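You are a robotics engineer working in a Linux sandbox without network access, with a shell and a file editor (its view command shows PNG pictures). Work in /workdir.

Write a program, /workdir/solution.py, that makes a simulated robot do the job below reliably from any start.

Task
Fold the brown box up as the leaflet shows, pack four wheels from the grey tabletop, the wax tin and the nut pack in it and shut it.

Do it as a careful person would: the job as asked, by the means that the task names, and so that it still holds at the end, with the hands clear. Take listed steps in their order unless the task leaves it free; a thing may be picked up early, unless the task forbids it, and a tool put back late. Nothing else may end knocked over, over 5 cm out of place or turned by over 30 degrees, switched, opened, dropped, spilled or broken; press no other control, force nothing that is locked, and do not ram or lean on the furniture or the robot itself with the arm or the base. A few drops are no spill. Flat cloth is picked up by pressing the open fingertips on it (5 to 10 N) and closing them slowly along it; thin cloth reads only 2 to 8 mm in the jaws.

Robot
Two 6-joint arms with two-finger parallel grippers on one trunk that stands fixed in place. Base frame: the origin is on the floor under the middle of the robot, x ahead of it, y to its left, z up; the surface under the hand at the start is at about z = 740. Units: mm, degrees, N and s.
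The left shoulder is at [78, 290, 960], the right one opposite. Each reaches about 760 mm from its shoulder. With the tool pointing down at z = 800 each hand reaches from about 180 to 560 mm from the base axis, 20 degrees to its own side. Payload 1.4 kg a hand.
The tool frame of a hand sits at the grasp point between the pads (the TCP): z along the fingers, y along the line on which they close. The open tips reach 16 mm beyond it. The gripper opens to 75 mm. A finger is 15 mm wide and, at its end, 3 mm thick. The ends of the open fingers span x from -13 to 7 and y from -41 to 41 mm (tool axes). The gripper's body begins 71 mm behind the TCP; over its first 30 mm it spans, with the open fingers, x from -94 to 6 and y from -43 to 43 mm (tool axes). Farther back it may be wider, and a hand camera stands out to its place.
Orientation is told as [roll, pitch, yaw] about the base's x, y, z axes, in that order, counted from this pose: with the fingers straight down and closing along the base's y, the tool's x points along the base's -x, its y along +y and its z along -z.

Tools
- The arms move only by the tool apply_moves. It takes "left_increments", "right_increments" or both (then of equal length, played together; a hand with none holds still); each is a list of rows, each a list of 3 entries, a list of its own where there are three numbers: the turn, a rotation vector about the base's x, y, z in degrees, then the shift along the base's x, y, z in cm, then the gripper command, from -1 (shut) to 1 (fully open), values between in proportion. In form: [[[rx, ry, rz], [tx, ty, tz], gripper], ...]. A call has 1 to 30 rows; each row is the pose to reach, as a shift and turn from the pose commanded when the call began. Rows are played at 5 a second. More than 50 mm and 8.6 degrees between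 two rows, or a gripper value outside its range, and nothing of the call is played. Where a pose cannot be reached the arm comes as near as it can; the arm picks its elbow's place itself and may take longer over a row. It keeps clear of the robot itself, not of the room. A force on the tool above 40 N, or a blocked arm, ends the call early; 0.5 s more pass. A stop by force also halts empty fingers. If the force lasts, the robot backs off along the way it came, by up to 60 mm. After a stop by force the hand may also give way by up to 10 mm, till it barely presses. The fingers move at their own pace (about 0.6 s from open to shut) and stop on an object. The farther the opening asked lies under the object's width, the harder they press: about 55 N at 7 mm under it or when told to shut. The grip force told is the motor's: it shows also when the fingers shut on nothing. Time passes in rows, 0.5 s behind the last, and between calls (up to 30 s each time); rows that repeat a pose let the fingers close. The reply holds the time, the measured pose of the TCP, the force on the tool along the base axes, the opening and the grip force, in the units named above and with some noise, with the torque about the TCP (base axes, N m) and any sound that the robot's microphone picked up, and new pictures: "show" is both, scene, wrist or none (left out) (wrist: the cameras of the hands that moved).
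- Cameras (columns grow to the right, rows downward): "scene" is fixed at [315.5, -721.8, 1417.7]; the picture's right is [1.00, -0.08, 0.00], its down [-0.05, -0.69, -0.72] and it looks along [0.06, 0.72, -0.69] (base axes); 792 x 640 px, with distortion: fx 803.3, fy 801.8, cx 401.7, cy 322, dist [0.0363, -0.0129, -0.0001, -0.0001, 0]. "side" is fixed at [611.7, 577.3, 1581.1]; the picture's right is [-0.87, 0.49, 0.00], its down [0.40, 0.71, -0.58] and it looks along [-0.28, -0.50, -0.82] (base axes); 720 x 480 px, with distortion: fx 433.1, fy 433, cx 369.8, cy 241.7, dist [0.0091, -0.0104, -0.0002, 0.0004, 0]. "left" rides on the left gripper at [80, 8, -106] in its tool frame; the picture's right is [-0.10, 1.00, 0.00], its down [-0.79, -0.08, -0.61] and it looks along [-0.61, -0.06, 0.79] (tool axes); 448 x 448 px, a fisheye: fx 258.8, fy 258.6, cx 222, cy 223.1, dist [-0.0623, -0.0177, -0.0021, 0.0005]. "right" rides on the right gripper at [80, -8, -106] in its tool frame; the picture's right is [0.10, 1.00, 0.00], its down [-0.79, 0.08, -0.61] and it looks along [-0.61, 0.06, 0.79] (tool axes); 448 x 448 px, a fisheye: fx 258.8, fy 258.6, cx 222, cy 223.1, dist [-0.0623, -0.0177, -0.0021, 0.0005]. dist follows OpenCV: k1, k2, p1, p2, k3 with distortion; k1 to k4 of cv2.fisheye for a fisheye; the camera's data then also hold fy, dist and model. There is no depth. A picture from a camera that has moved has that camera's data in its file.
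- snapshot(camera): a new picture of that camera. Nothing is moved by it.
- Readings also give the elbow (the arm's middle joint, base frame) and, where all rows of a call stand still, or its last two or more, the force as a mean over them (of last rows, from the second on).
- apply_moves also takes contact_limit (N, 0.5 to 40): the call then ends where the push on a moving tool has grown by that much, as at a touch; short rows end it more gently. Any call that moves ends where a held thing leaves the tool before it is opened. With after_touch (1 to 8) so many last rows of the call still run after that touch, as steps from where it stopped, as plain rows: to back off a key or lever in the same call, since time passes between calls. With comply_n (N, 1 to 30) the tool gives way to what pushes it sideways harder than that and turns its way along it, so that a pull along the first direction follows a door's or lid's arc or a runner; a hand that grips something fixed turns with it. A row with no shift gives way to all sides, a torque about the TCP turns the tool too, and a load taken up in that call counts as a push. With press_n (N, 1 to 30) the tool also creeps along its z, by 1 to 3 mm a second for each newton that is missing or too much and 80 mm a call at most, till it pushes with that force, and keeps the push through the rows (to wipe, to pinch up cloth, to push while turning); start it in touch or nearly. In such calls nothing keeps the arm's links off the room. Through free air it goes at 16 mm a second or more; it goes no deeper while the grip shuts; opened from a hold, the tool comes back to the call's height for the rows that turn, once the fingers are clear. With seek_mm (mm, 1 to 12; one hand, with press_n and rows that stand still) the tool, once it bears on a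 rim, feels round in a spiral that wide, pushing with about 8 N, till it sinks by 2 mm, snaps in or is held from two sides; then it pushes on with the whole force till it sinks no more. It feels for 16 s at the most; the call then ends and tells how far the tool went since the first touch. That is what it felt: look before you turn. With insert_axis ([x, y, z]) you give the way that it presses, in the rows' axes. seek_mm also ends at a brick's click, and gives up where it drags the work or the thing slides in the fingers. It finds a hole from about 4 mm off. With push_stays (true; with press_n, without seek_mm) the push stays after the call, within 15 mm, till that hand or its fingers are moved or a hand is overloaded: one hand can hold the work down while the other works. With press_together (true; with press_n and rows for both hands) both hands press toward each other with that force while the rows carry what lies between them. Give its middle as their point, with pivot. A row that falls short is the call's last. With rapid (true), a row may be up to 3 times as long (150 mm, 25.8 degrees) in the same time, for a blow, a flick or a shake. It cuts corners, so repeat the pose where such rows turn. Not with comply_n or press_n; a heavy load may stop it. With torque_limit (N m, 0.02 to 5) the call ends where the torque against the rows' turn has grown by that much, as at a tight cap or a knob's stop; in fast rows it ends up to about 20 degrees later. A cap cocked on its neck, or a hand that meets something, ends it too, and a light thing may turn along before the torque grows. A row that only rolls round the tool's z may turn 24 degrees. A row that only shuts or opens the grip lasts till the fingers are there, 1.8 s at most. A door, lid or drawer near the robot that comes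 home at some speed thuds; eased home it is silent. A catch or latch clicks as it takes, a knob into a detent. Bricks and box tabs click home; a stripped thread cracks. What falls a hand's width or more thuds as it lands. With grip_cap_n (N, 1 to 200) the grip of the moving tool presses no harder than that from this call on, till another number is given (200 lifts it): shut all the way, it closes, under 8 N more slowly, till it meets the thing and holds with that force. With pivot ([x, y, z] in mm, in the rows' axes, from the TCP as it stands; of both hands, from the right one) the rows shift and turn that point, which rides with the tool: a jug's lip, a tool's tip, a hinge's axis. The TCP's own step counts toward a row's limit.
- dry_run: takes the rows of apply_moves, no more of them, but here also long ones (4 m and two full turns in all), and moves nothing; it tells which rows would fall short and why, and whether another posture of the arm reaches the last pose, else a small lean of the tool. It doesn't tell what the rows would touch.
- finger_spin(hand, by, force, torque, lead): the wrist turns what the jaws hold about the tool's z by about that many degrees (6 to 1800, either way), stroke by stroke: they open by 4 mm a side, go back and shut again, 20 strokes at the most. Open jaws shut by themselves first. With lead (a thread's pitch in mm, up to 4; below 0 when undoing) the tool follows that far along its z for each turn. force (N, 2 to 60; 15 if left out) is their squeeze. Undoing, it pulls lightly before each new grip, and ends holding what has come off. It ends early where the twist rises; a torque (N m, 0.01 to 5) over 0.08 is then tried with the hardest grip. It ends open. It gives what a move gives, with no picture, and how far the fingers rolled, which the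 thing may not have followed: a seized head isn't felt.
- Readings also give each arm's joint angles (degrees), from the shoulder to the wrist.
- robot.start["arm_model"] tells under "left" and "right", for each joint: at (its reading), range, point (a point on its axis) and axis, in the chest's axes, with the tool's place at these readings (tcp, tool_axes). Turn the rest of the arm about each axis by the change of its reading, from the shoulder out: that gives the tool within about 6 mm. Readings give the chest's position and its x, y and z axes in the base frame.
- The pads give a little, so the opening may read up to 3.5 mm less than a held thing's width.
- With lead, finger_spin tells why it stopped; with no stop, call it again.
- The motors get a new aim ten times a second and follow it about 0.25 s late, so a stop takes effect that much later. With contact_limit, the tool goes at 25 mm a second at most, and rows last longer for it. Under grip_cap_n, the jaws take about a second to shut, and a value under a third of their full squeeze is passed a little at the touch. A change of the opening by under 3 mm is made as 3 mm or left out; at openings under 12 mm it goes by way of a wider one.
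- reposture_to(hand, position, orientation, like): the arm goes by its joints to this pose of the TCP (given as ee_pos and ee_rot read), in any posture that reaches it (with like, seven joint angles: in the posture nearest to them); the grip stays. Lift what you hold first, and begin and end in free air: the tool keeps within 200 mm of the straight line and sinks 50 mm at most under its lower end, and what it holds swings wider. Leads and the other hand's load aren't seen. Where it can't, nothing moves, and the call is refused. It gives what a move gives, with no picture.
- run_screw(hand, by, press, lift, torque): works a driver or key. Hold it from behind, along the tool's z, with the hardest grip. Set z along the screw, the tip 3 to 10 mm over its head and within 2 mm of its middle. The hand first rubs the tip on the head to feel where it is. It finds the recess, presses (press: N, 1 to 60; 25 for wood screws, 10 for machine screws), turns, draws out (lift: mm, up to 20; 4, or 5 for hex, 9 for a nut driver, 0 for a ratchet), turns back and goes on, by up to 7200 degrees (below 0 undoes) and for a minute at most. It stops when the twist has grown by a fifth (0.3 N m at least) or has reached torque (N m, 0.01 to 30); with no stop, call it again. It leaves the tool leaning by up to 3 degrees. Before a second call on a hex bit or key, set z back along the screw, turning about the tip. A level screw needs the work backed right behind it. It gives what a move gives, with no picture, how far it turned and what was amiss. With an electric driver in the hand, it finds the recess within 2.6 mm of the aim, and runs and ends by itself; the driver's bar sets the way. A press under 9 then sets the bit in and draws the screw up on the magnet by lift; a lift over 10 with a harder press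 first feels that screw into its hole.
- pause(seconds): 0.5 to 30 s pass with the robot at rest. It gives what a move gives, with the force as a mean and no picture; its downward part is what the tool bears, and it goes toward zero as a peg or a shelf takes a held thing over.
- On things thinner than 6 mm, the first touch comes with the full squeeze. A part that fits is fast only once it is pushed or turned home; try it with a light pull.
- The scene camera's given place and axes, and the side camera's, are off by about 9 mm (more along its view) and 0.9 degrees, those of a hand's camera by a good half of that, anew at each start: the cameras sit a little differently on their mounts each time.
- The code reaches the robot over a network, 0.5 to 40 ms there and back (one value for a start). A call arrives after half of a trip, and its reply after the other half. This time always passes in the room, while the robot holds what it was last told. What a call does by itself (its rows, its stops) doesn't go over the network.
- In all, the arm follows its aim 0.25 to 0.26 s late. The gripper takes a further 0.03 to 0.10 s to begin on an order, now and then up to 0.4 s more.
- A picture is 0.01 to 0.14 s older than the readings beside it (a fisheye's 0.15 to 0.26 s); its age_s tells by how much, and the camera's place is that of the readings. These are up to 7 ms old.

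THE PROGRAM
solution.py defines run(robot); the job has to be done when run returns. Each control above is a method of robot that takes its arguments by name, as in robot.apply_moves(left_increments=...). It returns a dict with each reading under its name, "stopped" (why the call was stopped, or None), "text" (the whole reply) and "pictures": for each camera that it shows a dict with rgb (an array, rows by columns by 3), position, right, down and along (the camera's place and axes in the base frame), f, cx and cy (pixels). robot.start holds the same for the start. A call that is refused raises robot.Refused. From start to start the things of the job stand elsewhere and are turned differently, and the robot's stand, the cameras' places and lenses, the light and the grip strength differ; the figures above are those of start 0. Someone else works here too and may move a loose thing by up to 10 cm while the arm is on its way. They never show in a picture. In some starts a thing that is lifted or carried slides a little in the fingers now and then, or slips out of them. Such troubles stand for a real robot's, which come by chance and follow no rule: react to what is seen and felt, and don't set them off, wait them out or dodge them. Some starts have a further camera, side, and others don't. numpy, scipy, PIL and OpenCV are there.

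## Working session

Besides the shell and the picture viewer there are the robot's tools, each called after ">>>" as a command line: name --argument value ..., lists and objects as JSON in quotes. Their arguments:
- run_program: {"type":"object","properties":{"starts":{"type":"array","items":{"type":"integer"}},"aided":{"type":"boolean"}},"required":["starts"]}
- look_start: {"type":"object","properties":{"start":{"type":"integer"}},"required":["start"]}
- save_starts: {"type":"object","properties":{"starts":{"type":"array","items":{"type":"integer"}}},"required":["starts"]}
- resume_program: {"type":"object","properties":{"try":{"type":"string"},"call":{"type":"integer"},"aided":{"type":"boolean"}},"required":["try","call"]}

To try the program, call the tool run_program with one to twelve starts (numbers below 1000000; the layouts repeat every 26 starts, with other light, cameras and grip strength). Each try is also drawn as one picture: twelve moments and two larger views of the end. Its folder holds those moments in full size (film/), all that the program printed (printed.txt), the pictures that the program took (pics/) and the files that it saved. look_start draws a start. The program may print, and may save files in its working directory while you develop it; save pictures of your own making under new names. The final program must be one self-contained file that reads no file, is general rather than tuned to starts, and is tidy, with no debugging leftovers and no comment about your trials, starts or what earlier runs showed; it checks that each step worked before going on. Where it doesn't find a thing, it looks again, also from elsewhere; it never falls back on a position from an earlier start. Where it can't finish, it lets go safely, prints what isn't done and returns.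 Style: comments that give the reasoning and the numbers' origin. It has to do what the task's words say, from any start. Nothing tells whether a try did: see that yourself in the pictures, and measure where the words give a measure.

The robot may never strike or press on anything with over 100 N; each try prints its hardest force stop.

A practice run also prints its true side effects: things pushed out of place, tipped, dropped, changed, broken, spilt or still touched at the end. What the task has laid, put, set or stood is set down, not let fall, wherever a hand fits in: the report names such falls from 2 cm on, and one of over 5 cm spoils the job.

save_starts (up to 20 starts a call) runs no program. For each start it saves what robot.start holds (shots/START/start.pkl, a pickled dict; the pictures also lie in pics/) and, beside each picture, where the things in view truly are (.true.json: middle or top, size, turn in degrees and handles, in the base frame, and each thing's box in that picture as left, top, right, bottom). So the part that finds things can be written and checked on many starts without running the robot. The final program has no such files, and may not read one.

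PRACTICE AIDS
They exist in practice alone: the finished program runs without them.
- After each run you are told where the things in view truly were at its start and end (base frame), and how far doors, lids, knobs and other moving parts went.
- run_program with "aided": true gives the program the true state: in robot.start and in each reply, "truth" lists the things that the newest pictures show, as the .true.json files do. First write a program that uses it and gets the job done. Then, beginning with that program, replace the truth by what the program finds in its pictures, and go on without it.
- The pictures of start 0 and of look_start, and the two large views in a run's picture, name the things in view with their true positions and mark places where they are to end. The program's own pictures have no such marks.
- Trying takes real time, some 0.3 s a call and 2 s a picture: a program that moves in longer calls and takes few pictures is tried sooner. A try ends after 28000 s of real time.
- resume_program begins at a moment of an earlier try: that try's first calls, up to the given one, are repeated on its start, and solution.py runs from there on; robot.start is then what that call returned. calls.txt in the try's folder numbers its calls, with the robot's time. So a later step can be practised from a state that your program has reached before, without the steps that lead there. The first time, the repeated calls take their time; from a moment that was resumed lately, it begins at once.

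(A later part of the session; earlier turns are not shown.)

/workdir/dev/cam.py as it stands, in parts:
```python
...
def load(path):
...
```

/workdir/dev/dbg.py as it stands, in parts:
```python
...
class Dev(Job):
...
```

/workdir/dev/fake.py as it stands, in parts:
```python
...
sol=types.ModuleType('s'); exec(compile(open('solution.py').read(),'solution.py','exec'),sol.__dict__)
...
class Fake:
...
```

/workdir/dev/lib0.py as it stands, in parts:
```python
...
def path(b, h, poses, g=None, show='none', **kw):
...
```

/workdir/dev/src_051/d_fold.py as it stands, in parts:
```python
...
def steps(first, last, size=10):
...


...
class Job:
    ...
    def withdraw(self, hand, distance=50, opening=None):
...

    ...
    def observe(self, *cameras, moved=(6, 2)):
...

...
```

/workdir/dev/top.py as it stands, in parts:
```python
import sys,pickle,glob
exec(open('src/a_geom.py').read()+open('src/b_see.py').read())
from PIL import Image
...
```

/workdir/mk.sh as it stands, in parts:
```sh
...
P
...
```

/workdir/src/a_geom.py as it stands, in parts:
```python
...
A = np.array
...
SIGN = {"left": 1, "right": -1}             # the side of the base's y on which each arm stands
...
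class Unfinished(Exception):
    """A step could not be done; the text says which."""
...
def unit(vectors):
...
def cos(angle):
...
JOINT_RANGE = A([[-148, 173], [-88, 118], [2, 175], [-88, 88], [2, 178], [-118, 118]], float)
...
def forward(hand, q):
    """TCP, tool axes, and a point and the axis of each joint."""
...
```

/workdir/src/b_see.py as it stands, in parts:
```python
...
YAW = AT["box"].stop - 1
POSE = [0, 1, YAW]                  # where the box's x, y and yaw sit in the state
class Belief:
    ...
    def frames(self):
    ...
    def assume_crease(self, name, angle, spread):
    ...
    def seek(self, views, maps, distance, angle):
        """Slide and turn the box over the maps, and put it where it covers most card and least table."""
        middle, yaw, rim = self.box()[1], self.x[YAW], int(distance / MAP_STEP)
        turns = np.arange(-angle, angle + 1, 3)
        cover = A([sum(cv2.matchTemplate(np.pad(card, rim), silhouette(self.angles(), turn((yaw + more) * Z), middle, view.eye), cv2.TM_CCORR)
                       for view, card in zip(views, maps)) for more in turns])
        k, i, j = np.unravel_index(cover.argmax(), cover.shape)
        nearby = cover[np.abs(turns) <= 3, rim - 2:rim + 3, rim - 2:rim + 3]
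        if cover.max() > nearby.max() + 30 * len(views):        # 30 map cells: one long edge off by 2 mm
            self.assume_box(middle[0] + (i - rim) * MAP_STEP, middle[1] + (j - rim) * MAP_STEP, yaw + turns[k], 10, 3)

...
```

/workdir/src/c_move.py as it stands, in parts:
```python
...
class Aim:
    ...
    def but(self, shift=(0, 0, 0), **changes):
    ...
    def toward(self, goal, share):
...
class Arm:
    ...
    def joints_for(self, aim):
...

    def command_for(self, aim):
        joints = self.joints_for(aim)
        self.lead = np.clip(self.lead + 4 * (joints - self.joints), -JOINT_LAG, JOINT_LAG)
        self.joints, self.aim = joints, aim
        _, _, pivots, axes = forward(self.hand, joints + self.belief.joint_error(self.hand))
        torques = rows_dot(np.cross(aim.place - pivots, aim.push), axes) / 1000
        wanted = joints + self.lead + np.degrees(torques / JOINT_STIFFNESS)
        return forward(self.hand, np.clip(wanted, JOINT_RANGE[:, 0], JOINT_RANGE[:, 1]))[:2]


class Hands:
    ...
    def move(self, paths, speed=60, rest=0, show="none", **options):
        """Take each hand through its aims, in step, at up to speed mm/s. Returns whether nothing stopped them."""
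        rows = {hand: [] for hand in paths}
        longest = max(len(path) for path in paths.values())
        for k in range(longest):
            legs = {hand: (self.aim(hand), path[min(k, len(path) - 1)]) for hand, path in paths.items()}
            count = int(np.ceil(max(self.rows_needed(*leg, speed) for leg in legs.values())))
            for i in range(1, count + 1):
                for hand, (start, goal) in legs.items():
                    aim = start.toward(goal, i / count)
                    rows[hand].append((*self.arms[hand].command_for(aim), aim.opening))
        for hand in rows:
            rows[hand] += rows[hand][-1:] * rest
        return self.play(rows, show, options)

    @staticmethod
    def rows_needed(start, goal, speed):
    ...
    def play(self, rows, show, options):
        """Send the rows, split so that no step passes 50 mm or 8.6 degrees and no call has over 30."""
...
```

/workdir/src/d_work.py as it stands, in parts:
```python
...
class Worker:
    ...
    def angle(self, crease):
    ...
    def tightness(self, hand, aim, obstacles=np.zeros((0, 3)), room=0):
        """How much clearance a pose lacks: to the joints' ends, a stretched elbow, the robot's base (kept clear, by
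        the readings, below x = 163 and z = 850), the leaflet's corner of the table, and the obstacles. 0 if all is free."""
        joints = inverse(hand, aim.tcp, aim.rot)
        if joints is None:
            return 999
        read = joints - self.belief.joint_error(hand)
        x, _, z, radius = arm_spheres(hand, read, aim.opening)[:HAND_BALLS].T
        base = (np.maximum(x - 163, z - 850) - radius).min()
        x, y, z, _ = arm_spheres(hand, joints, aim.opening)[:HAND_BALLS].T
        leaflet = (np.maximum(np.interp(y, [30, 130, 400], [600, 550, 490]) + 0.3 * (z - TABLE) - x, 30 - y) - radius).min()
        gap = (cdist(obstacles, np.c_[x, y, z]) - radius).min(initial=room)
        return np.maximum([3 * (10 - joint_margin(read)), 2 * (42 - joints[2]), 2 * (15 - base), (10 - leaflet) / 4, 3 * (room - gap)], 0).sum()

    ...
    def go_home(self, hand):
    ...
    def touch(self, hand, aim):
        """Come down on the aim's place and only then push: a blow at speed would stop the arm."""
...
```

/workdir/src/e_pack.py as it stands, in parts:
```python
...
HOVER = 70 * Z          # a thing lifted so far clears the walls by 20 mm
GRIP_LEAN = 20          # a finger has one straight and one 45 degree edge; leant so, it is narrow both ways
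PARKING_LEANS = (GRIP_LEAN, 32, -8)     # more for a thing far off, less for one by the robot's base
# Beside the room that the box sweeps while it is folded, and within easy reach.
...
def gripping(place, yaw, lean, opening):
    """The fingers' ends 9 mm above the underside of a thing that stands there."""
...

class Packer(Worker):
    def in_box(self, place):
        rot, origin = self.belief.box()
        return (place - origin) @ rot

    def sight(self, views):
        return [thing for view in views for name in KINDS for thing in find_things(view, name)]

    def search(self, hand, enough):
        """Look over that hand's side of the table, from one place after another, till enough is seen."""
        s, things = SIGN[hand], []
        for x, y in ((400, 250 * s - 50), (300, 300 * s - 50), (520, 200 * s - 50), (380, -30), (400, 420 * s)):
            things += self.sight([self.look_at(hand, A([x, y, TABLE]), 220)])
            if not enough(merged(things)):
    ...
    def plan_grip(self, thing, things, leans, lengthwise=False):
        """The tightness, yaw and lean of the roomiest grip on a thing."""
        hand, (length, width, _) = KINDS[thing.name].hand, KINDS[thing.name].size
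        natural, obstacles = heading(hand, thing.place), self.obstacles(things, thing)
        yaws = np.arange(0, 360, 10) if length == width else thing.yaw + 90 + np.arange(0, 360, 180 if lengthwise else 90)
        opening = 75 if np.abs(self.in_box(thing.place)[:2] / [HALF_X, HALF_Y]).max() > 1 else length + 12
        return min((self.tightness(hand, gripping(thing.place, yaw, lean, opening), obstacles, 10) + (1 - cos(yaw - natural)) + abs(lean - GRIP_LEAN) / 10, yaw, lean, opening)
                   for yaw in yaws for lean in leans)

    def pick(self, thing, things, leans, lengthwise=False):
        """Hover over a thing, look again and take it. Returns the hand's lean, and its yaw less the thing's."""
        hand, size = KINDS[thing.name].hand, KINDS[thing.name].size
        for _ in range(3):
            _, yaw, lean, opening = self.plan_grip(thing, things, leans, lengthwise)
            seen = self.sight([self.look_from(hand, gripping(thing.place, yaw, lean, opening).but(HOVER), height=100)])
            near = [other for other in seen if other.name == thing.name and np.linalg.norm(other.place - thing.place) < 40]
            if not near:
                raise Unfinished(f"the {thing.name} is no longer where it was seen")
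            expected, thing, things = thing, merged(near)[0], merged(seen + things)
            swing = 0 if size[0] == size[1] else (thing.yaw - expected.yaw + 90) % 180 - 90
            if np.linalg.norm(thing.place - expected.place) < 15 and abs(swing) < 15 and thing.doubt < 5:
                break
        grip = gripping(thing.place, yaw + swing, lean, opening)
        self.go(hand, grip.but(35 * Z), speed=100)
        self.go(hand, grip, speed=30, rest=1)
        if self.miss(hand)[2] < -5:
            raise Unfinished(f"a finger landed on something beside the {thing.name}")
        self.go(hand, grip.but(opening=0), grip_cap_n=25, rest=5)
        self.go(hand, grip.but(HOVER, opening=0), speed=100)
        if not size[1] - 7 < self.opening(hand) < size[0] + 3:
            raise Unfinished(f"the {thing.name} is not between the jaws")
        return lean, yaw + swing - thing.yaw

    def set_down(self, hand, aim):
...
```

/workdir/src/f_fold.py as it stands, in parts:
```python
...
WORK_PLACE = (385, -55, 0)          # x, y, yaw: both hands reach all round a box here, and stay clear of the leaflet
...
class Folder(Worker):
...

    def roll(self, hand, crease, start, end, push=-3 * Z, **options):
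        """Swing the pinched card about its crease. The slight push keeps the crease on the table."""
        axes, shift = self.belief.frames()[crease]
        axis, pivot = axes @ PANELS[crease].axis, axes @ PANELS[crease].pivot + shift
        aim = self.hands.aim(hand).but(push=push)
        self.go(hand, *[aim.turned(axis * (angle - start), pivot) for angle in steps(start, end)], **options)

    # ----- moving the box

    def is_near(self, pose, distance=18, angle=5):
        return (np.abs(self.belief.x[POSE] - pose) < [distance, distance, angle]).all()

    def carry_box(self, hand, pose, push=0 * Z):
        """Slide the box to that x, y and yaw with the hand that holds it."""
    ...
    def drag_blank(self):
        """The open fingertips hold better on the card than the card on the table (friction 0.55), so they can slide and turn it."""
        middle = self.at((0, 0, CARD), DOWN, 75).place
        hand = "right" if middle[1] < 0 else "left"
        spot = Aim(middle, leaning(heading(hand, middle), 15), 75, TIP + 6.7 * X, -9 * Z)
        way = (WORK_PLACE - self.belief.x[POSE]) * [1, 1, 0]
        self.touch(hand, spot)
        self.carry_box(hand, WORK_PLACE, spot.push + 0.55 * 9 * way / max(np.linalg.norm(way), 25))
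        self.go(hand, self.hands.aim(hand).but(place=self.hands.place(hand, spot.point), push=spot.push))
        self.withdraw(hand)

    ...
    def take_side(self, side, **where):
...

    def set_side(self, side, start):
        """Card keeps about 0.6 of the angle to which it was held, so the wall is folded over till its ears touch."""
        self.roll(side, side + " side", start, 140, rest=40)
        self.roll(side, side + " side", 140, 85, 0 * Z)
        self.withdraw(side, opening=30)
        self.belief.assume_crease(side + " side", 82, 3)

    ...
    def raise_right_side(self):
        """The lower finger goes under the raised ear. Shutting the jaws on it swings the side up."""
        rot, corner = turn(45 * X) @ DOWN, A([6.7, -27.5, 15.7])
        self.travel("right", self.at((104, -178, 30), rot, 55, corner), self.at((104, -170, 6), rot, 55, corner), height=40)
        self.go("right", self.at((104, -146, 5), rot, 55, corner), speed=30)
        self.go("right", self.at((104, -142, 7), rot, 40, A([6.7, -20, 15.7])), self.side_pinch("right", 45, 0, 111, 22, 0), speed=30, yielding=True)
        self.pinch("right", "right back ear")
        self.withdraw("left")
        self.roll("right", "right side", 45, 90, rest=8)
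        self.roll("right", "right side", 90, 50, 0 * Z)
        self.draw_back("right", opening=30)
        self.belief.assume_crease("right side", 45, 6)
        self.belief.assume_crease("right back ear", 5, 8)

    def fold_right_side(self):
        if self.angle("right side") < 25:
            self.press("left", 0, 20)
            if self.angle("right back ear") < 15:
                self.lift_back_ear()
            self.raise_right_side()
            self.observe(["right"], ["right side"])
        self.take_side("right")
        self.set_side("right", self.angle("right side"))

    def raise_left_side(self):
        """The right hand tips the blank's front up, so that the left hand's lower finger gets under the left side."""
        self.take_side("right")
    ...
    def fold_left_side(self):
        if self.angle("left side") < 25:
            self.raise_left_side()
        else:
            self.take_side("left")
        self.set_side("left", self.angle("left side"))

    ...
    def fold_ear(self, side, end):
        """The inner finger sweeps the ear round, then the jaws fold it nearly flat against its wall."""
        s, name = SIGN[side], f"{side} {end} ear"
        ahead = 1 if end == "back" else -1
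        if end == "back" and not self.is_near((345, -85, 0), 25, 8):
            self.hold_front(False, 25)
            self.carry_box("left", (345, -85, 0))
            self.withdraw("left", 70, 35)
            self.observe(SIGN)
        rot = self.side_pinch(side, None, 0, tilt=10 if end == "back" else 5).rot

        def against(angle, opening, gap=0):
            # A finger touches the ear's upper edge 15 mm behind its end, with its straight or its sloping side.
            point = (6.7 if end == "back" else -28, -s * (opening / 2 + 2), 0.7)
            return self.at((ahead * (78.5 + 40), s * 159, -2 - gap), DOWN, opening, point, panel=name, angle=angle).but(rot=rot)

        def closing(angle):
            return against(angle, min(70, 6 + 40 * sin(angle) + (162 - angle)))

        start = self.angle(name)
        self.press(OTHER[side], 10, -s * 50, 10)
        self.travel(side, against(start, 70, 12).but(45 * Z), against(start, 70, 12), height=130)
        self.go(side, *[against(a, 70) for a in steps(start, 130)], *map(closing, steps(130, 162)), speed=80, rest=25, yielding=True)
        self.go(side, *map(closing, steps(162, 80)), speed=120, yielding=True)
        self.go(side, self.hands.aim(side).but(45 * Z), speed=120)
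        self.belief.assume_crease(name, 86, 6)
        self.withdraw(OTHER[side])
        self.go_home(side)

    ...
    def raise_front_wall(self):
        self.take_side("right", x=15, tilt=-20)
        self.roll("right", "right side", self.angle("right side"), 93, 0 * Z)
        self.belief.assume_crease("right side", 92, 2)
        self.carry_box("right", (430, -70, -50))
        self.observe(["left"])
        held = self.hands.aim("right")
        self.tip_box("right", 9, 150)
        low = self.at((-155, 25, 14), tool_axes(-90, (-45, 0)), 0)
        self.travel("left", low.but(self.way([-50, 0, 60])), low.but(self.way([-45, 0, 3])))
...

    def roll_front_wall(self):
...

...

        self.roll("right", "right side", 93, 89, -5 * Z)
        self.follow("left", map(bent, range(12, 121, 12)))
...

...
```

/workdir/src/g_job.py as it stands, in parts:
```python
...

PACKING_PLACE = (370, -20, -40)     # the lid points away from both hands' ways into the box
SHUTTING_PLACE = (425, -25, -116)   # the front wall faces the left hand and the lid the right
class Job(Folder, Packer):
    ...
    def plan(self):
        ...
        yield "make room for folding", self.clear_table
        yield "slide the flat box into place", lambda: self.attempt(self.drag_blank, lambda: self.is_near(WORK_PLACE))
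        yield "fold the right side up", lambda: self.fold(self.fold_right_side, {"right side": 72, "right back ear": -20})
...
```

```bash
cd /workdir && python3 - <<'P'
import re
def sub(f,a,b):
    s=open(f).read(); assert s.count(a)==1,(f,a,s.count(a)); open(f,'w').write(s.replace(a,b))
sub('src/c_move.py','''    def command_for(self, aim):
        joints = self.joints_for(aim)
        self.lead''','''    def command_for(self, aim, joints):
        self.lead''')
sub('src/c_move.py','''        return forward(self.hand, np.clip(wanted, JOINT_RANGE[:, 0], JOINT_RANGE[:, 1]))[:2]''','''        return *forward(self.hand, np.clip(wanted, JOINT_RANGE[:, 0], JOINT_RANGE[:, 1]))[:2], aim.opening''')
sub('src/c_move.py','''        rows = {hand: [] for hand in paths}
        longest = max(len(path) for path in paths.values())
        for k in range(longest):
            legs = {hand: (self.aim(hand), path[min(k, len(path) - 1)]) for hand, path in paths.items()}
            count = int(np.ceil(max(self.rows_needed(*leg, speed) for leg in legs.values())))
            for i in range(1, count + 1):
                for hand, (start, goal) in legs.items():
                    aim = start.toward(goal, i / count)
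                    rows[hand].append((*self.arms[hand].command_for(aim), aim.opening))
        for hand in rows:
            rows[hand] += rows[hand][-1:] * rest
        return self.play(rows, show, options)
''','''        aims = {hand: [self.aim(hand)] for hand in paths}
        for k in range(max(map(len, paths.values()))):
            legs = {hand: (aims[hand][-1], path[min(k, len(path) - 1)]) for hand, path in paths.items()}
            count = int(np.ceil(max(self.rows_needed(*leg, speed) for leg in legs.values())))
            for hand, (start, goal) in legs.items():
                aims[hand] += [start.toward(goal, i / count) for i in range(1, count + 1)]
        joints = {hand: [self.arms[hand].joints_for(aim) for aim in aims[hand][1:]] for hand in paths}      # all must be in reach
        rows = {hand: list(map(self.arms[hand].command_for, aims[hand][1:], joints[hand])) for hand in paths}
        return self.play({hand: rows[hand] + rows[hand][-1:] * rest for hand in paths}, show, options)
''')
sub('src/b_see.py','yaw + turns[k], 10, 3)','yaw + turns[k], 22, 4)')
sub('src/f_fold.py','''            self.observe(["right"], ["right side"])
        self.take_side("right")
        self.set_side("right", self.angle("right side"))
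''','''            self.observe(["right"], ["right side"])
        self.hold_right_side()
        self.set_side("right")
''')
sub('src/f_fold.py','''        self.take_side("right")
        if not self.is_near(WORK_PLACE):
            self.carry_box("right", WORK_PLACE)
            self.observe(["left"])
        lower''','''        self.hold_right_side()
        lower''')
sub('src/f_fold.py','''    def set_side(self, side, start):
        """Card keeps about 0.6 of the angle to which it was held, so the wall is folded over till its ears touch."""
        self.roll(side, side + " side", start, 140, rest=40)
        self.roll(side, side + " side", 140, 85, 0 * Z)
''','''    def hold_right_side(self):
        """Pinch the right side, and slide the box to the work place by it."""
        self.take_side("right")
        if not self.is_near(WORK_PLACE):
            self.roll("right", "right side", 85, 0 * Z)
            self.carry_box("right", WORK_PLACE)
            self.observe(["left"])

    def set_side(self, side):
        """Card keeps about 0.6 of the angle to which it was held, so the wall is folded over till its ears touch."""
        self.roll(side, side + " side", 140, rest=40)
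        self.roll(side, side + " side", 85, 0 * Z)
''')
sub('src/f_fold.py','''    def roll(self, hand, crease, start, end, push=-3 * Z, **options):
        """Swing the pinched card about its crease. The slight push keeps the crease on the table."""
        axes, shift = self.belief.frames()[crease]
''','''    def roll(self, hand, crease, end, push=-3 * Z, **options):
        """Swing the pinched card about its crease. The slight push keeps the crease on the table."""
        (axes, shift), start = self.belief.frames()[crease], self.angle(crease)
''')
sub('src/f_fold.py','''for angle in steps(start, end)], **options)

    # ----- moving''','''for angle in steps(start, end)], **options)
        self.belief.assume_crease(crease, end, 3)

    # ----- moving''')
sub('src/f_fold.py','''        self.withdraw("left")
        self.roll("right", "right side", 45, 90, rest=8)
        self.roll("right", "right side", 90, 50, 0 * Z)
''','''        self.belief.assume_crease("right side", 45, 6)
        self.withdraw("left")
        self.roll("right", "right side", 90, rest=8)
        self.roll("right", "right side", 50, 0 * Z)
''')
sub('src/f_fold.py','self.set_side("left", self.angle("left side"))','self.set_side("left")')
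sub('src/f_fold.py','''        self.roll("right", "right side", self.angle("right side"), 93, 0 * Z)
        self.belief.assume_crease("right side", 92, 2)
''','''        self.roll("right", "right side", 93, 0 * Z)
''')
sub('src/f_fold.py','self.roll("right", "right side", 93, 89, -5 * Z)','self.belief.assume_crease("right side", 93, 2)\n        self.roll("right", "right side", 89, -5 * Z)')
P
sed -n 220,330p dev/src_051/d_fold.py; cat dev/e4.py dev/e5.py | head -80
```

```text
        aims = [aim.turned(self.way(Y) * a, self.at((x, 0, 0), DOWN, 0).place) for a in np.linspace(0, angle, 4)]
        self.go(hand, *aims, rest=1)
        return aims[::-1]

    def raise_left_side(self):
        """The right hand tips the blank's front up, so that the left hand's lower finger gets under the left side."""
        lower = self.tip_box("right", 10, 150)
        rot, corner = self.way(np.eye(3)).T @ self.side_pinch("left", 45, 0).rot, A([6.7, 37.5, 15.7])
        self.travel("left", self.at((-45, 215, 60), rot, 75, corner), self.at((-45, 190, 7), rot, 75, corner))
        self.go("left", self.at((-45, 140, 6), rot, 75, corner))
        self.go("right", *lower)
        self.go("left", self.side_pinch("left", 45, 0, -35), speed=30)
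        self.shut_on_card("left")
        self.withdraw("right", opening=30)

    # ----- the ears

    def fold_ear(self, side, end):
        """The inner finger sweeps the ear round, then the jaws fold it nearly flat against its wall."""
        s, name = SIGN[side], f"{side} {end} ear"
        ahead = 1 if end == "back" else -1
        rot = self.side_pinch(side, None, 0, tilt=10 if end == "back" else 5).rot

        def against(angle, opening, gap=0):
            # A finger touches the ear's upper edge 15 mm behind its end, with its straight or its sloping side.
            point = (6.7 if end == "back" else -28, -s * (opening / 2 + 2), 0.7)
            return self.at((ahead * (78.5 + 40), s * 159, -2 - gap), DOWN, opening, point, panel=name, angle=angle).but(rot=rot)

        def closing(angle):
            return against(angle, min(70, 6 + 40 * sin(angle) + (162 - angle)))

        start = self.belief.angles()[name]
        self.travel(side, against(start, 70, 12).but(45 * Z), against(start, 70, 12), height=130)
        self.go(side, *[against(a, 70) for a in steps(start, 130)], *map(closing, steps(130, 162)), speed=80, rest=25, yielding=True)
        self.go(side, *map(closing, steps(162, 80)), speed=120, yielding=True)
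        self.go(side, self.hands.aim(side).but(45 * Z), speed=120)
        self.belief.assume_crease(name, 86, 6)

    # ----- the front wall

    def on_front_flap(self, wall, top, inner, lean, opening, force, reach=172, y=25):
        """The left hand's farther fingertip on the outside of the inner wall, with the three creases at these angles."""
        axes, shift = panel_frames({"front wall": wall, "wall top": top, "inner wall": inner})["inner wall"]
        corner = np.interp(wall + top + inner, [160, 200], [3, 0])
        return self.at(axes @ A([-reach, y, 0]) + shift, tool_axes(-90, (-lean, 0)), opening, (0, opening / 2 + corner, TIP[2]), force * axes[:, 2])

    def raise_front_wall(self):
        self.take_side("right", x=15, tilt=-20)
        self.roll("right", "right side", self.belief.angles()["right side"], 93, 0 * Z)
        self.belief.assume_crease("right side", 92, 2)
        self.carry_box("right", 430, -70, -50)
        self.observe("scene")
        held = self.hands.aim("right")
        self.tip_box("right", 9, 150)
        low = self.at((-155, 25, 14), tool_axes(-90, (-45, 0)), 0)
        self.travel("left", low.but(self.way([-50, 0, 60])), low.but(self.way([-45, 0, 3])))
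        self.go("left", low)
        under = self.on_front_flap(14, 7, 6, 45, 0, 2.5, 152)
        self.both({"right": [held.but(push=-5 * Z - under.push * [1, 1, 0])], "left": [under]}, speed=40)
        self.braced("left", under)
        self.braced("left", *[self.on_front_flap(angle, 8, 7, 45, max(0, angle - 45), 3.5, 158) for angle in steps(14, 88)])
        for name, angle in (("front wall", 89), ("wall top", 6), ("inner wall", 5), ("left front ear", 90), ("right front ear", 90)):
            self.belief.assume_crease(name, angle, 3)
        self.observe("scene", "left")

    def roll_front_wall(self):
        def bent(bend):
            top = min(max(bend - 15, bend / 2), 98)
            lean = np.interp(bend, [20, 45, 80, 110, 125], [45, 35, 18, 5, 0])
            tip = self.on_front_flap(90, top, bend - top, lean, 0, 0, 173)
            span = (tip.place - self.at((-HALF_X - CARD / 2, 0, 0), DOWN, 0).place) @ self.way(X)
            aim = self.on_front_flap(90, top, bend - top, lean, span / cos(lean) + np.interp(bend, [30, 85, 110], [30, 5, 0]),
                                     np.interp(bend, [12, 36], [3, 7]), 173)
            return aim.but(push=aim.push + self.way(X) * max(0, 3.5 - aim.push @ self.way(X)))

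        def astride(opening, height, down):
            return self.at((-HALF_X - CARD / 2, 25, height), tool_axes(-90), opening, (0, -opening / 2, TIP[2]), (2, 0, -down))

        self.roll("right", "right side", 93, 89, -5 * Z)
        self.follow("left", map(bent, range(12, 121, 12)))
        self.follow("left", [astride(36, 24, 8), astride(32, 15, 8)], most=18)
        for opening in (24, 16, 0):
            self.braced("left", astride(max(opening, 9), 17, 4).but(opening=opening), yielding=True, rest=3)
        aim = self.hands.aim("left")
        self.go("left", aim, grip_cap_n=14, rest=5, yielding=True)
        self.go("left", aim.but(push=-28 * Z), rest=8, yielding=True)
        self.go("left", aim.but(push=-2 * Z), grip_cap_n=200, rest=2, yielding=True)

    def press_wall_top(self):
        spot = self.at((-HALF_X + CARD, 0, WALL + CARD), DOWN, 0, TIP - 3 * X)
        self.travel("left", spot.but(50 * Z), spot.but(12 * Z))
        self.go("left", spot.but(-3 * Z), speed=20)
        self.go("left", spot.but(push=-26 * Z), rest=15)
        self.withdraw("left")

    # ----- the lid

    def hold_front(self, y=-68, yaw=90):
        """The double front wall is a rigid handle for the whole box."""
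        grip = self.at((-HALF_X + CARD, y, 16), tool_axes(yaw), 40)
        self.travel("left", grip.but(70 * Z), grip)
        self.shut_on_card("left")
        return 6 < self.hands.reply["left_opening"] < 13

    def bear_down(self, hand):
        """The hand on the front wall presses as if on the floor panel behind it."""
        aim = self.hands.aim(hand)
        spot = self.at((-35, -25, 16), DOWN, 0).place
        self.go(hand, aim.but(place=spot, point=(spot - aim.tcp) @ aim.rot, push=-HOLD * Z))

    def flap_pinch(self, opening, wall, flap, tilt=20, push=(0, 0, 0)):
def run(robot):
    d=Dev(robot,STATE); H=d.h; Q,o=d.b.box()
    x=106
    def flap(th,r,x,out=1.5): return A([x,-111.5,1.5])+r*A([0,-cos(th),sin(th)])-out*A([0,sin(th),cos(th)])
    def pinch(th,w,r=31,push=(0,0,0),x=106): return d.aim(flap(th,r,x,0),turn([90-th,0,0])@DOWN,w,(6.7,0,15.7),push)
    def tq(): print('     T',H.reply['right_wrist_torque'])
    for th in (90,115):
        d.go('right',*[pinch(t,0,push=(0,0,-3)) for t in np.linspace(th-20,th,3)],tag='th%d'%th,show='scene',rest=2); tq()
    for k in range(3):
        H.reply=robot.pause(seconds=4); tq()
    d.go('right',pinch(115,0,push=(0,0,-3)),tag='held',show='scene',rest=2); tq()
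    d.go('right',pinch(90,0),tag='back',show='scene',rest=1); tq()
    d.go('right',pinch(75,40),tag='   rel',show='scene',rest=3)
    d.go('right',pinch(75,40,90),tag='   off',show='scene',rest=2)
    # push from outside with closed fingers, left hand holding the floor
    d.press('left',(-20,80),10)
    for top in (115,140,165):
        def push(th,r=36,out=3.5): return d.aim(flap(th,r,10,out),turn([20,0,0])@DOWN,0,TIP)
        d.go('right',push(40).but([0,-10,40]),push(40),speed=100)
        d.go('right',*[push(t) for t in np.arange(50,top+1,5)],speed=50,tag='top%d'%top,show='scene',rest=2)
        d.go('right',*[push(t) for t in np.arange(top,40,-10)],speed=80,tag='   off',show='scene',rest=2)
        if top==115: d.save('s5')
def run(robot):
    d=Dev(robot,STATE); d.trace=1
    d.withdraw('left'); d.withdraw('right'); d.cheat('a')
    d.lift_back_ear(); d.cheat('ear'); d.save('ear')
    d.trace=2
    d.raise_right_side(); d.cheat('right'); d.save('right')
    d.take_side('right'); a=d.b.angles()['right side']
    d.roll('right','right side',a,85)
    d.carry_box('right',WORK_PLACE); d.cheat('carried')
    d.set_side('right',85); d.save('set')
    d.raise_left_side(); d.save('left')
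    d.set_side('left',45); d.withdraw('left',opening=30); d.cheat('sides'); d.save('sides')
```

```bash
cd /workdir && python3 - <<'P'
def sub(f,a,b):
    s=open(f).read(); assert s.count(a)==1,(f,a,s.count(a)); open(f,'w').write(s.replace(a,b))
sub('src/f_fold.py','''        """The open fingertips hold better on the card than the card on the table (friction 0.55), so they can slide and turn it."""''',
'''        """The open fingertips hold better on the card than the card on the table (friction 0.7), so they can slide it."""''')
sub('src/f_fold.py','''        way = (WORK_PLACE - self.belief.x[POSE]) * [1, 1, 0]
        self.touch(hand, spot)
        self.carry_box(hand, WORK_PLACE, spot.push + 0.55 * 9 * way / max(np.linalg.norm(way), 25))
''','''        way = (WORK_PLACE - self.belief.x[POSE]) * [1, 1, 0]
        self.touch(hand, spot)
        self.carry_box(hand, self.belief.x[POSE] + way, spot.push + 0.7 * 9 * unit(way))
''')
sub('src/g_job.py','self.is_near(WORK_PLACE))','self.is_near(WORK_PLACE, DRAG_TOL, 180))')
sub('src/g_job.py','PACKING_PLACE = (370','DRAG_TOL = 400\nPACKING_PLACE = (370')
sub('src/d_work.py','2 * (42 - joints[2])','52 - joints[2]')
sub('src/e_pack.py','PARKING_LEANS = (GRIP_LEAN, 32, -8) ','PARKING_LEANS = (GRIP_LEAN, 32, 42, -8) ')
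sub('src/e_pack.py','''        return min((self.tightness(hand, gripping(thing.place, yaw, lean, opening), obstacles, 10) + (1 - cos(yaw - natural)) + abs(lean - GRIP_LEAN) / 10, yaw, lean, opening)
                   for yaw in yaws for lean in leans)
''','''
        def cost(yaw, lean):
            grip = gripping(thing.place, yaw, lean, opening)
            tight = max(self.tightness(hand, grip, obstacles, 10), self.tightness(hand, grip.but(HOVER)))
            failed = sum(np.linalg.norm(old.place - grip.place) < 15 and np.linalg.norm(old.rot - grip.rot) < 0.4 for old in self.tried_grips)
            return tight + 8 * failed + (1 - cos(yaw - natural)) + abs(lean - GRIP_LEAN) / 10

        return min((cost(yaw, lean), yaw, lean, opening) for yaw in yaws for lean in leans)
''')
sub('src/e_pack.py','''class Packer(Worker):
''','''class Packer(Worker):
    def __init__(self, robot):
        super().__init__(robot)
        self.tried_grips = []       # a grip that failed is not chosen again while there is another

''')
sub('src/e_pack.py','''        grip = gripping(thing.place, yaw + swing, lean, opening)
''','''        grip = gripping(thing.place, yaw + swing, lean, opening)
        self.tried_grips.append(grip)
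''')
sub('src/e_pack.py','''            raise Unfinished(f"the {thing.name} is not between the jaws")
''','''            raise Unfinished(f"the {thing.name} is not between the jaws")
        self.tried_grips.pop()
''')
P
./mk.sh 'STOP=4' && time python3 dev/fake.py 'range(26)' 3 2>&1 | grep -v '^   [wn]' | cut -c1-150
```

```text
start 0 [312.0, -48.0, 0.0]
    press:1202 ['left'] {'body': 8}
    take_side:1305 ['right'] {'body': 9}
    take_side:1306 ['right'] {'body': 9}
    take_side:1306 ['right'] {'body': 4}
    hold_right_side:1312 ['right'] {'body': 5}
 t=206 calls=96
start 1 [322.0, -38.0, 9.0]
    set_down:1099 ['left'] {'body': 7}
    lift_back_ear:1333 ['right'] {'box': 3}
 t=208 calls=96
start 2 [391.0, -73.0, -10.0]
    press:1202 ['left'] {'table': -6}
    raise_right_side:1348 ['left'] {'table': 7}
 t=203 calls=96
start 3 [352.0, -44.0, -14.0]
    press:1202 ['left'] {'table': 3}
    take_side:1304 ['right'] {'body': 3}
    take_side:1305 ['right'] {'body': -2}
    take_side:1306 ['right'] {'body': 6}
    take_side:1306 ['right'] {'body': 1}
 t=203 calls=96
start 4 [436.0, -60.0, 14.0]
    press:1202 ['left'] {'table': -10}
trying again, since the right hand does not reach [ 597. -170.  800.]
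    let_go:943 ['left'] {'table': 2}
    press:1202 ['left'] {'table': -10}
trying again, since the right hand does not reach [ 597. -170.  800.]
    let_go:943 ['left'] {'table': 2}
    press:1202 ['left'] {'table': -10}
trying again, since the right hand does not reach [ 597. -170.  800.]
    let_go:943 ['left'] {'table': 2}
    press:1202 ['left'] {'table': -10}
trying again, since the right hand does not reach [ 597. -170.  800.]
    let_go:943 ['left'] {'table': 2}
FAILED fold the right side up it did not work in 4 tries
 t=215 calls=97
start 5 [439.0, 23.0, -8.0]
    survey:981 ['left', 'right'] {'joint': 3}
    pick:1073 ['left'] {'easel': -18}
    pick:1083 ['left'] {'easel': -25}
    pick:1084 ['left'] {'easel': -35}
    pick:1087 ['left'] {'easel': -35}
    pick:1088 ['left'] {'easel': -31}
    press:1202 ['left'] {'table': -1}
    lift_back_ear:1333 ['right'] {'elbow': 5}
trying again, since the right hand does not reach [ 530. -110.  783.]
 t=195 calls=86
start 6 [414.0, -73.0, 12.0]
    press:1202 ['left'] {'table': -9}
trying again, since the right hand does not reach [ 571. -189.  800.]
    let_go:943 ['left'] {'table': 3}
    press:1202 ['left'] {'table': -9}
trying again, since the right hand does not reach [ 571. -189.  800.]
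    let_go:943 ['left'] {'table': 3}
    press:1202 ['left'] {'table': -9}
trying again, since the right hand does not reach [ 571. -189.  800.]
    let_go:943 ['left'] {'table': 3}
    press:1202 ['left'] {'table': -9}
trying again, since the right hand does not reach [ 571. -189.  800.]
    let_go:943 ['left'] {'table': 3}
FAILED fold the right side up it did not work in 4 tries
 t=228 calls=106
start 7 [331.0, -49.0, -15.0]
    press:1202 ['left'] {'table': 5}
    take_side:1304 ['right'] {'body': -2}
    take_side:1305 ['right'] {'body': -20}
    take_side:1306 ['right'] {'body': -19}
    take_side:1306 ['right'] {'body': -20}
    hold_right_side:1312 ['right'] {'body': -15}
 t=216 calls=96
start 8 [381.0, 33.0, -24.0]
    take_side:1304 ['right'] {'body': 0}
    take_side:1305 ['right'] {'body': 2}
 t=196 calls=85
start 9 [359.0, -108.0, -24.0]
    set_down:1099 ['left'] {'body': 9}
    press:1202 ['left'] {'table': -8}
    raise_right_side:1343 ['right'] {'things': 5}
    raise_right_side:1344 ['right'] {'things': 6}
    raise_right_side:1348 ['left'] {'table': 6}
    take_side:1304 ['right'] {'body': -2}
    take_side:1305 ['right'] {'body': -20}
    take_side:1306 ['right'] {'body': -17}
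    take_side:1306 ['right'] {'body': -20}
    hold_right_side:1312 ['right'] {'body': -11}
 t=229 calls=107
start 10 [379.0, -74.0, -13.0]
    press:1202 ['left'] {'table': -5}
 t=214 calls=97
start 11 [392.0, 13.0, 3.0]
    pick:1073 ['left'] {'easel': -1}
    pick:1083 ['left'] {'easel': -8}
    pick:1084 ['left'] {'easel': -18}
    pick:1087 ['left'] {'easel': -18}
    pick:1088 ['left'] {'easel': -13}
    set_down:1099 ['left'] {'body': 10}
    press:1202 ['left'] {'table': 6}
    lift_back_ear:1333 ['right'] {'box': 2}
trying again, since the right hand does not reach [508. -97. 783.]
 t=197 calls=86
start 12 [305.0, -173.0, -4.0]
    press:1202 ['left'] {'body': 3, 'table': -12}
    lift_back_ear:1333 ['right'] {'box': 3}
    raise_right_side:1343 ['right'] {'things': -6}
    raise_right_side:1344 ['right'] {'things': 1}
    raise_right_side:1345 ['right'] {'things': 6}
    raise_right_side:1348 ['left'] {'body': 8, 'table': 3}
    take_side:1304 ['right'] {'body': -3}
    take_side:1305 ['right'] {'body': -12}
    take_side:1306 ['right'] {'body': -11}
    take_side:1306 ['right'] {'body': -13}
    hold_right_side:1312 ['right'] {'body': -12}
    carry_box:1250 ['right'] {'body': 5}
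 t=232 calls=107
start 13 [401.0, -60.0, -17.0]
    pick:1083 ['left'] {'easel': -5}
    pick:1084 ['left'] {'easel': -16}
    pick:1087 ['left'] {'easel': -18}
    pick:1088 ['left'] {'easel': -13}
    pick:1073 ['left'] {'easel': -40}
    pick:1083 ['left'] {'easel': -46}
    pick:1084 ['left'] {'easel': -56}
    pick:1087 ['left'] {'easel': -56}
    pick:1088 ['left'] {'easel': -53}
    park:1113 ['left'] {'easel': -24}
    press:1202 ['left'] {'table': -6}
    raise_right_side:1348 ['left'] {'table': 7}
 t=238 calls=107
start 14 [385.0, -47.0, 3.0]
    press:1202 ['left'] {'table': -1}
    lift_back_ear:1333 ['right'] {'box': 2}
 t=208 calls=93
start 15 [314.0, -47.0, 12.0]
    press:1202 ['left'] {'body': 6}
    lift_back_ear:1333 ['right'] {'box': 2}
 t=208 calls=96
start 16 [301.0, -27.0, -16.0]
    press:1202 ['left'] {'body': 3}
    raise_right_side:1348 ['left'] {'body': 8}
    take_side:1304 ['right'] {'body': -2}
    take_side:1305 ['right'] {'joint': 4, 'body': -20}
    take_side:1306 ['right'] {'body': -20}
    take_side:1306 ['right'] {'body': -20}
    hold_right_side:1312 ['right'] {'body': -20}
    carry_box:1250 ['right'] {'body': -2}
 t=210 calls=96
start 17 [313.0, -52.0, -4.0]
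    press:1202 ['left'] {'table': 8}
    take_side:1304 ['right'] {'body': 2}
    take_side:1305 ['right'] {'body': -5}
    take_side:1306 ['right'] {'body': -4}
    take_side:1306 ['right'] {'body': -9}
    hold_right_side:1312 ['right'] {'body': -7}
 t=212 calls=96
start 18 [318.0, -8.0, 1.0]
 t=192 calls=85
start 19 [355.0, 39.0, 6.0]
    pick:1084 ['left'] {'easel': -6}
    pick:1087 ['left'] {'easel': -1}
    lift_back_ear:1333 ['right'] {'box': 3}
 t=194 calls=85
start 20 [399.0, -23.0, -17.0]
    pick:1083 ['left'] {'easel': -1}
    pick:1084 ['left'] {'easel': -11}
    pick:1087 ['left'] {'easel': -11}
    pick:1088 ['left'] {'easel': -7}
    pick:1073 ['left'] {'easel': -18}
    pick:1083 ['left'] {'easel': -26}
    pick:1084 ['left'] {'easel': -36}
    pick:1087 ['left'] {'easel': -35}
    pick:1088 ['left'] {'easel': -30}
    park:1113 ['left'] {'easel': -1}
    press:1202 ['left'] {'table': -1}
 t=237 calls=107
start 21 [349.0, -30.0, -17.0]
    press:1202 ['left'] {'table': 6}
    take_side:1304 ['right'] {'body': -2}
    take_side:1305 ['right'] {'body': -14}
    take_side:1306 ['right'] {'body': -3}
    take_side:1306 ['right'] {'body': -1}
    hold_right_side:1312 ['right'] {'body': 2}
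 t=211 calls=96
start 22 [453.0, -149.0, -13.0]
    pick:1084 ['left'] {'easel': -2}
    pick:1087 ['left'] {'easel': -2}
    press:1202 ['left'] {'table': -34}
    lift_back_ear:1333 ['right'] {'box': 2}
    raise_right_side:1348 ['left'] {'table': -15}
 t=230 calls=107
start 23 [374.0, 26.0, -32.0]
    pick:1083 ['left'] {'easel': -5}
    pick:1084 ['left'] {'easel': -15}
    pick:1087 ['left'] {'easel': -15}
    pick:1088 ['left'] {'easel': -13}
    take_side:1304 ['right'] {'joint': 3, 'body': -3}
    take_side:1305 ['right'] {'body': -20}
    take_side:1306 ['right'] {'body': -14}
    take_side:1306 ['right'] {'body': -12}
    hold_right_side:1312 ['right'] {'body': -8}
 t=205 calls=85
start 24 [340.0, -43.0, 7.0]
    set_down:1099 ['left'] {'body': 7}
    press:1202 ['left'] {'table': 6}
    lift_back_ear:1333 ['right'] {'box': 3}
 t=210 calls=96
start 25 [392.0, -140.0, 0.0]
    set_down:1099 ['left'] {'body': 9}
    press:1202 ['left'] {'table': -18}
    lift_back_ear:1333 ['right'] {'box': 2}
    raise_right_side:1348 ['left'] {'table': -1}
 t=252 calls=118
real	2m2.908s
user	2m2.949s
sys	0m0.095s
```

```bash
cd /workdir && cat > dev/reg.py <<'P'
import sys; sys.argv=['x','[]']
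exec(open('dev/fake.py').read())
st=pickle.load(open('shots/0/start.pkl','rb')); THINGS=[]
def trial(pose):
    r=Fake(st); d=r.d=sol.Dev(r); d.stage=3; worst={}
    def report(d,paths,f):
        for k,v in r.m.items(): worst[k]=min(worst.get(k,1e9),v)
        r.m={}
    r.report=report
    d.b.x[POSE]=pose
    for h in SIGN: d.go_home(h)
    worst.clear()
    try: d.fold_right_side()
    except Unfinished as e: return 'reach'
    lim=dict(joint=4,elbow=15,body=15,table=3,easel=0,hands=18,reach=0)
    return ' '.join('%s%d'%(k[:2],v) for k,v in worst.items() if k in lim and v<lim[k]) or 'ok'
for yaw in (-32,-20,-5,14):
    print('yaw',yaw)
    for y in (-80,-50,-20):
        print('  y',y,' | '.join('%d %-12s'%(x,trial((x,y,yaw))) for x in range(330,451,20)))
P
time python3 dev/reg.py
```

```text
yaw -32
  y -80 330 jo0 bo-20 ta0 | 350 jo0 bo-20 ta-2 | 370 jo2 bo-20 ta-5 | 390 bo-9 ta-8    | 410 bo5 ta-11    | 430 ta-15        | 450 ta-19       
  y -50 330 reach        | 350 jo0 bo-20 ta1 | 370 jo0 bo-20 ta-1 | 390 bo-8 ta-4    | 410 bo5 ta-7     | 430 ta-10        | 450 ta-14       
  y -20 330 reach        | 350 jo0 bo-20    | 370 jo0 bo-20 ta2 | 390 bo-8 ta0     | 410 bo4 ta-3     | 430 ta-6         | 450 ta-10       
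yaw -20
  y -80 330 bo-20 ta0    | 350 bo-20 ta-2   | 370 bo-2 ta-4    | 390 ta-7         | 410 ta-11        | 430 ta-14        | 450 ta-18       
  y -50 330 bo-20        | 350 bo-20 ta2    | 370 bo-2 ta0     | 390 ta-3         | 410 ta-6         | 430 ta-9         | 450 ta-13       
  y -20 330 bo-20        | 350 bo-16        | 370 bo0          | 390 ta0          | 410 ta-2         | 430 ta-5         | 450 ta-9        
yaw -5
  y -80 330 bo4 ta1      | 350 ta-1         | 370 ta-3         | 390 ta-6         | 410 ta-10        | 430 ta-13        | 450 reach       
  y -50 330 bo4          | 350 ok           | 370 ta0          | 390 ta-2         | 410 ta-5         | 430 el8 ta-8     | 450 reach       
  y -20 330 bo4          | 350 ok           | 370 ok           | 390 ta1          | 410 ta-1         | 430 reach        | 450 reach       
yaw 14
  y -80 330 ta2          | 350 jo0 el9 ta0  | 370 reach        | 390 reach        | 410 reach        | 430 reach        | 450 reach       
  y -50 330 ok           | 350 ok           | 370 reach        | 390 reach        | 410 reach        | 430 reach        | 450 reach       
  y -20 330 ok           | 350 ok           | 370 reach        | 390 reach        | 410 reach        | 430 reach        | 450 reach       
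real	0m34.856s
user	0m33.271s
sys	0m1.780s
```

```bash
cd /workdir && python3 - <<'P'
def sub(f,a,b):
    s=open(f).read(); assert s.count(a)==1,(f,a,s.count(a)); open(f,'w').write(s.replace(a,b))
sub('src/f_fold.py','''    def is_near(self, pose, distance=18, angle=5):
        return (np.abs(self.belief.x[POSE] - pose) < [distance, distance, angle]).all()
''','''    def is_near(self, pose, within=(18, 18, 5)):
        return (np.abs(self.belief.x[POSE] - pose) < within).all()

    def lifting_place(self):
        """Where the right hand reaches the flat blank's back ear and also, clear of the robot's base, the middle of its side."""
        yaw = self.belief.x[YAW]
        return A([np.interp(yaw, [-32, -5, 14], [440, 378, 336]), -45, yaw])
''')
sub('src/f_fold.py','way = (WORK_PLACE - self.belief.x[POSE]) * [1, 1, 0]','way = self.lifting_place() - self.belief.x[POSE]')
sub('src/f_fold.py','self.is_near((345, -85, 0), 25, 8)','self.is_near((345, -85, 0), (25, 25, 8))')
sub('src/g_job.py','self.is_near(WORK_PLACE, DRAG_TOL, 180))','self.is_near(self.lifting_place(), (18, 35, 1)))')
sub('src/g_job.py','DRAG_TOL = 400\n','')
P
ls runs/052_start13 runs/052_start13/film
```

```text
runs/052_start13:
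calls.txt
film
film.png
obs01.pkl
obs02.pkl
obs03.pkl
obs04.pkl
pics
printed.txt
s1.pkl
s2.pkl
solution.py

runs/052_start13/film:
00_0s.png
01_11s.png
02_37s.png
03_56s.png
04_74s.png
05_98s.png
06_117s.png
07_150s.png
08_178s.png
09_206s.png
10_234s.png
11_270s.png
```

View /workdir/runs/052_start13/film.png

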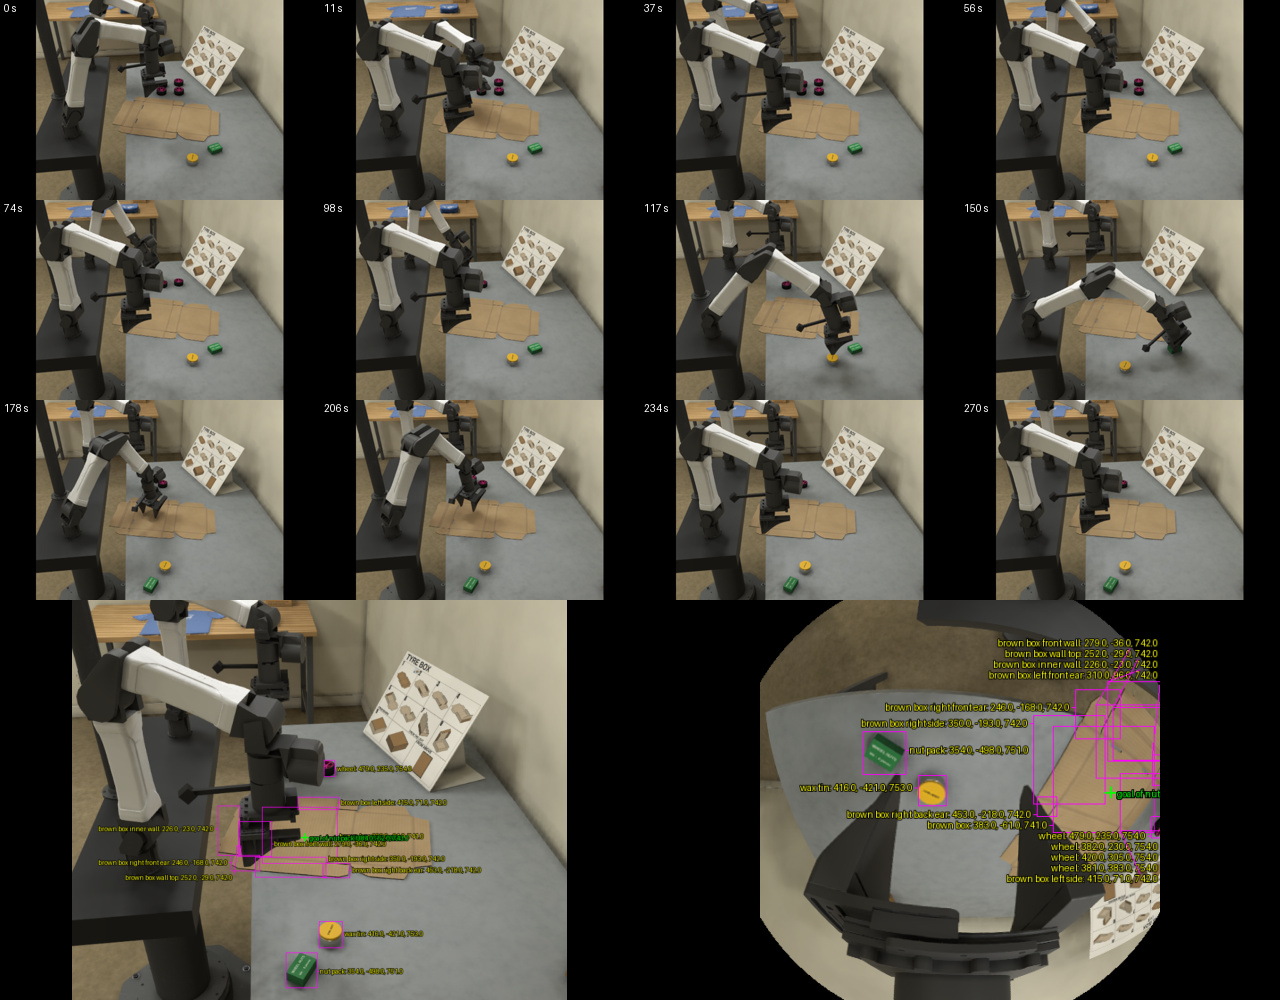

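```bash
cd /workdir && ./mk.sh 'Dev.trace=1' && python3 dev/fake.py '[4]' 2>&1 | cut -c1-130 | grep -v "'table'" ; python3 dev/fake.py '[23,12,22]' 4 2>&1 | cut -c1-130| grep -v "'table'"
```

```text
start 4 [436.0, -60.0, 14.0]
 == 0 find the flat box t=0 calls=0
 == 1 make room for folding t=30 calls=11
   wheel 383,159 0,340,20 -> 410,240 -10
   wheel 264,158 0,300,20 -> 290,340 55
   wax tin 424,-329 0,0,20 -> 415,-410 -17
   nut pack 291,-322 1,279,20 -> 335,-450 61
 == 2 slide the flat box into place t=131 calls=61
    drag_blank:1266 ['right'] {'body': -13}
    drag_blank:1267 ['right'] {'body': -9}
 == 3 fold the right side up t=159 calls=72
    lift_back_ear:1338 ['right'] {'box': 2}
 == 4 fold the left side up t=247 calls=109
 == 5 fold the right front ear in t=301 calls=131
 == 6 fold the left front ear in t=340 calls=146
 == 7 fold and lock the front wall t=378 calls=161
 == 8 fold the right back ear in t=466 calls=207
 == 9 fold the left back ear in t=535 calls=233
 == 10 raise the back wall and the lid t=575 calls=248
    hold_front:1282 ['left'] {'body': 9}
    raise_lid:1499 ['right'] {'joint': 3}
    bear_down:1298 ['left'] {'body': -4}
    raise_lid:1509 ['left'] {'body': 2}
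 == 11 fold the right wing t=661 calls=281
    look_at:968 ['right'] {'hands': 17}
    fold_wing:1530 ['left'] {'joint': 4}
 == 12 fold the left wing t=730 calls=304
    fold_wing:1524 ['right'] {'joint': 3}
 == 13 fold the lid's flap t=792 calls=326
    bear_down:1298 ['left'] {'body': 8}
 == 14 turn the box for packing t=850 calls=347
 == 15 pack the wheels, the wax tin and the nut pack t=876 calls=358
   wheel 410,240 0,350,20 -> 360,-88 -40
   wheel 308,252 0,330,20 -> 308,-44 -40
   wheel 290,340 0,50,20 -> 435,1 -40
    pick:1084 ['left'] {'easel': -8}
    pick:1087 ['left'] {'easel': -8}
    pick:1088 ['left'] {'easel': -4}
   wheel 486,315 5,10,20 -> 383,45 -40
   wax tin 415,-410 0,340,20 -> 349,-3 50
   nut pack 335,-450 0,-29,20 -> 398,-43 50
 == 16 turn the box for shutting t=1014 calls=426
    hold_front:1281 ['left'] {'things': 5}
    carry_box:1255 ['left'] {'things': -3}
    move_box:1549 ['left'] {'joint': 4}
 == 17 shut the lid t=1041 calls=437
    shut_lid:1562 ['right'] {'joint': 3, 'box': 2}
    shut_lid:1565 ['left'] {'things': 7}
    shut_lid:1569 ['left'] {'easel': 0}
    shut_lid:1570 ['left'] {'easel': -3}
 t=1092 calls=462
start 23 [374.0, 26.0, -32.0]
    pick:1083 ['left'] {'easel': -5}
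    pick:1084 ['left'] {'easel': -15}
    pick:1087 ['left'] {'easel': -15}
    pick:1088 ['left'] {'easel': -13}
   wheel 519,330 9,10,42 -> 370,400 18
   wax tin 595,-299 0,0,20 -> 435,-470 -24
   nut pack 446,-372 0,333,20 -> 355,-410 70
 t=283 calls=118
start 12 [305.0, -173.0, -4.0]
   wheel 440,60 0,330,20 -> 430,280 -3
   wheel 399,193 0,340,20 -> 350,240 -12
   wheel 306,40 0,310,20 -> 290,320 50
   wheel 253,171 0,290,20 -> 370,360 11
   nut pack 486,-402 0,17,20 -> 435,-470 -24
    raise_left_side:1375 ['left'] {'things': 7}
 t=304 calls=136
start 22 [453.0, -149.0, -13.0]
   wheel 442,207 0,350,20 -> 430,240 -9
   wheel 358,82 0,320,20 -> 330,240 -13
   wheel 530,73 1,20,20 -> 410,340 7
    pick:1084 ['left'] {'easel': -2}
    pick:1087 ['left'] {'easel': -2}
   wheel 530,217 6,10,42 -> 310,340 54
   wax tin 348,-372 0,350,20 -> 335,-410 -22
 t=310 calls=140
```

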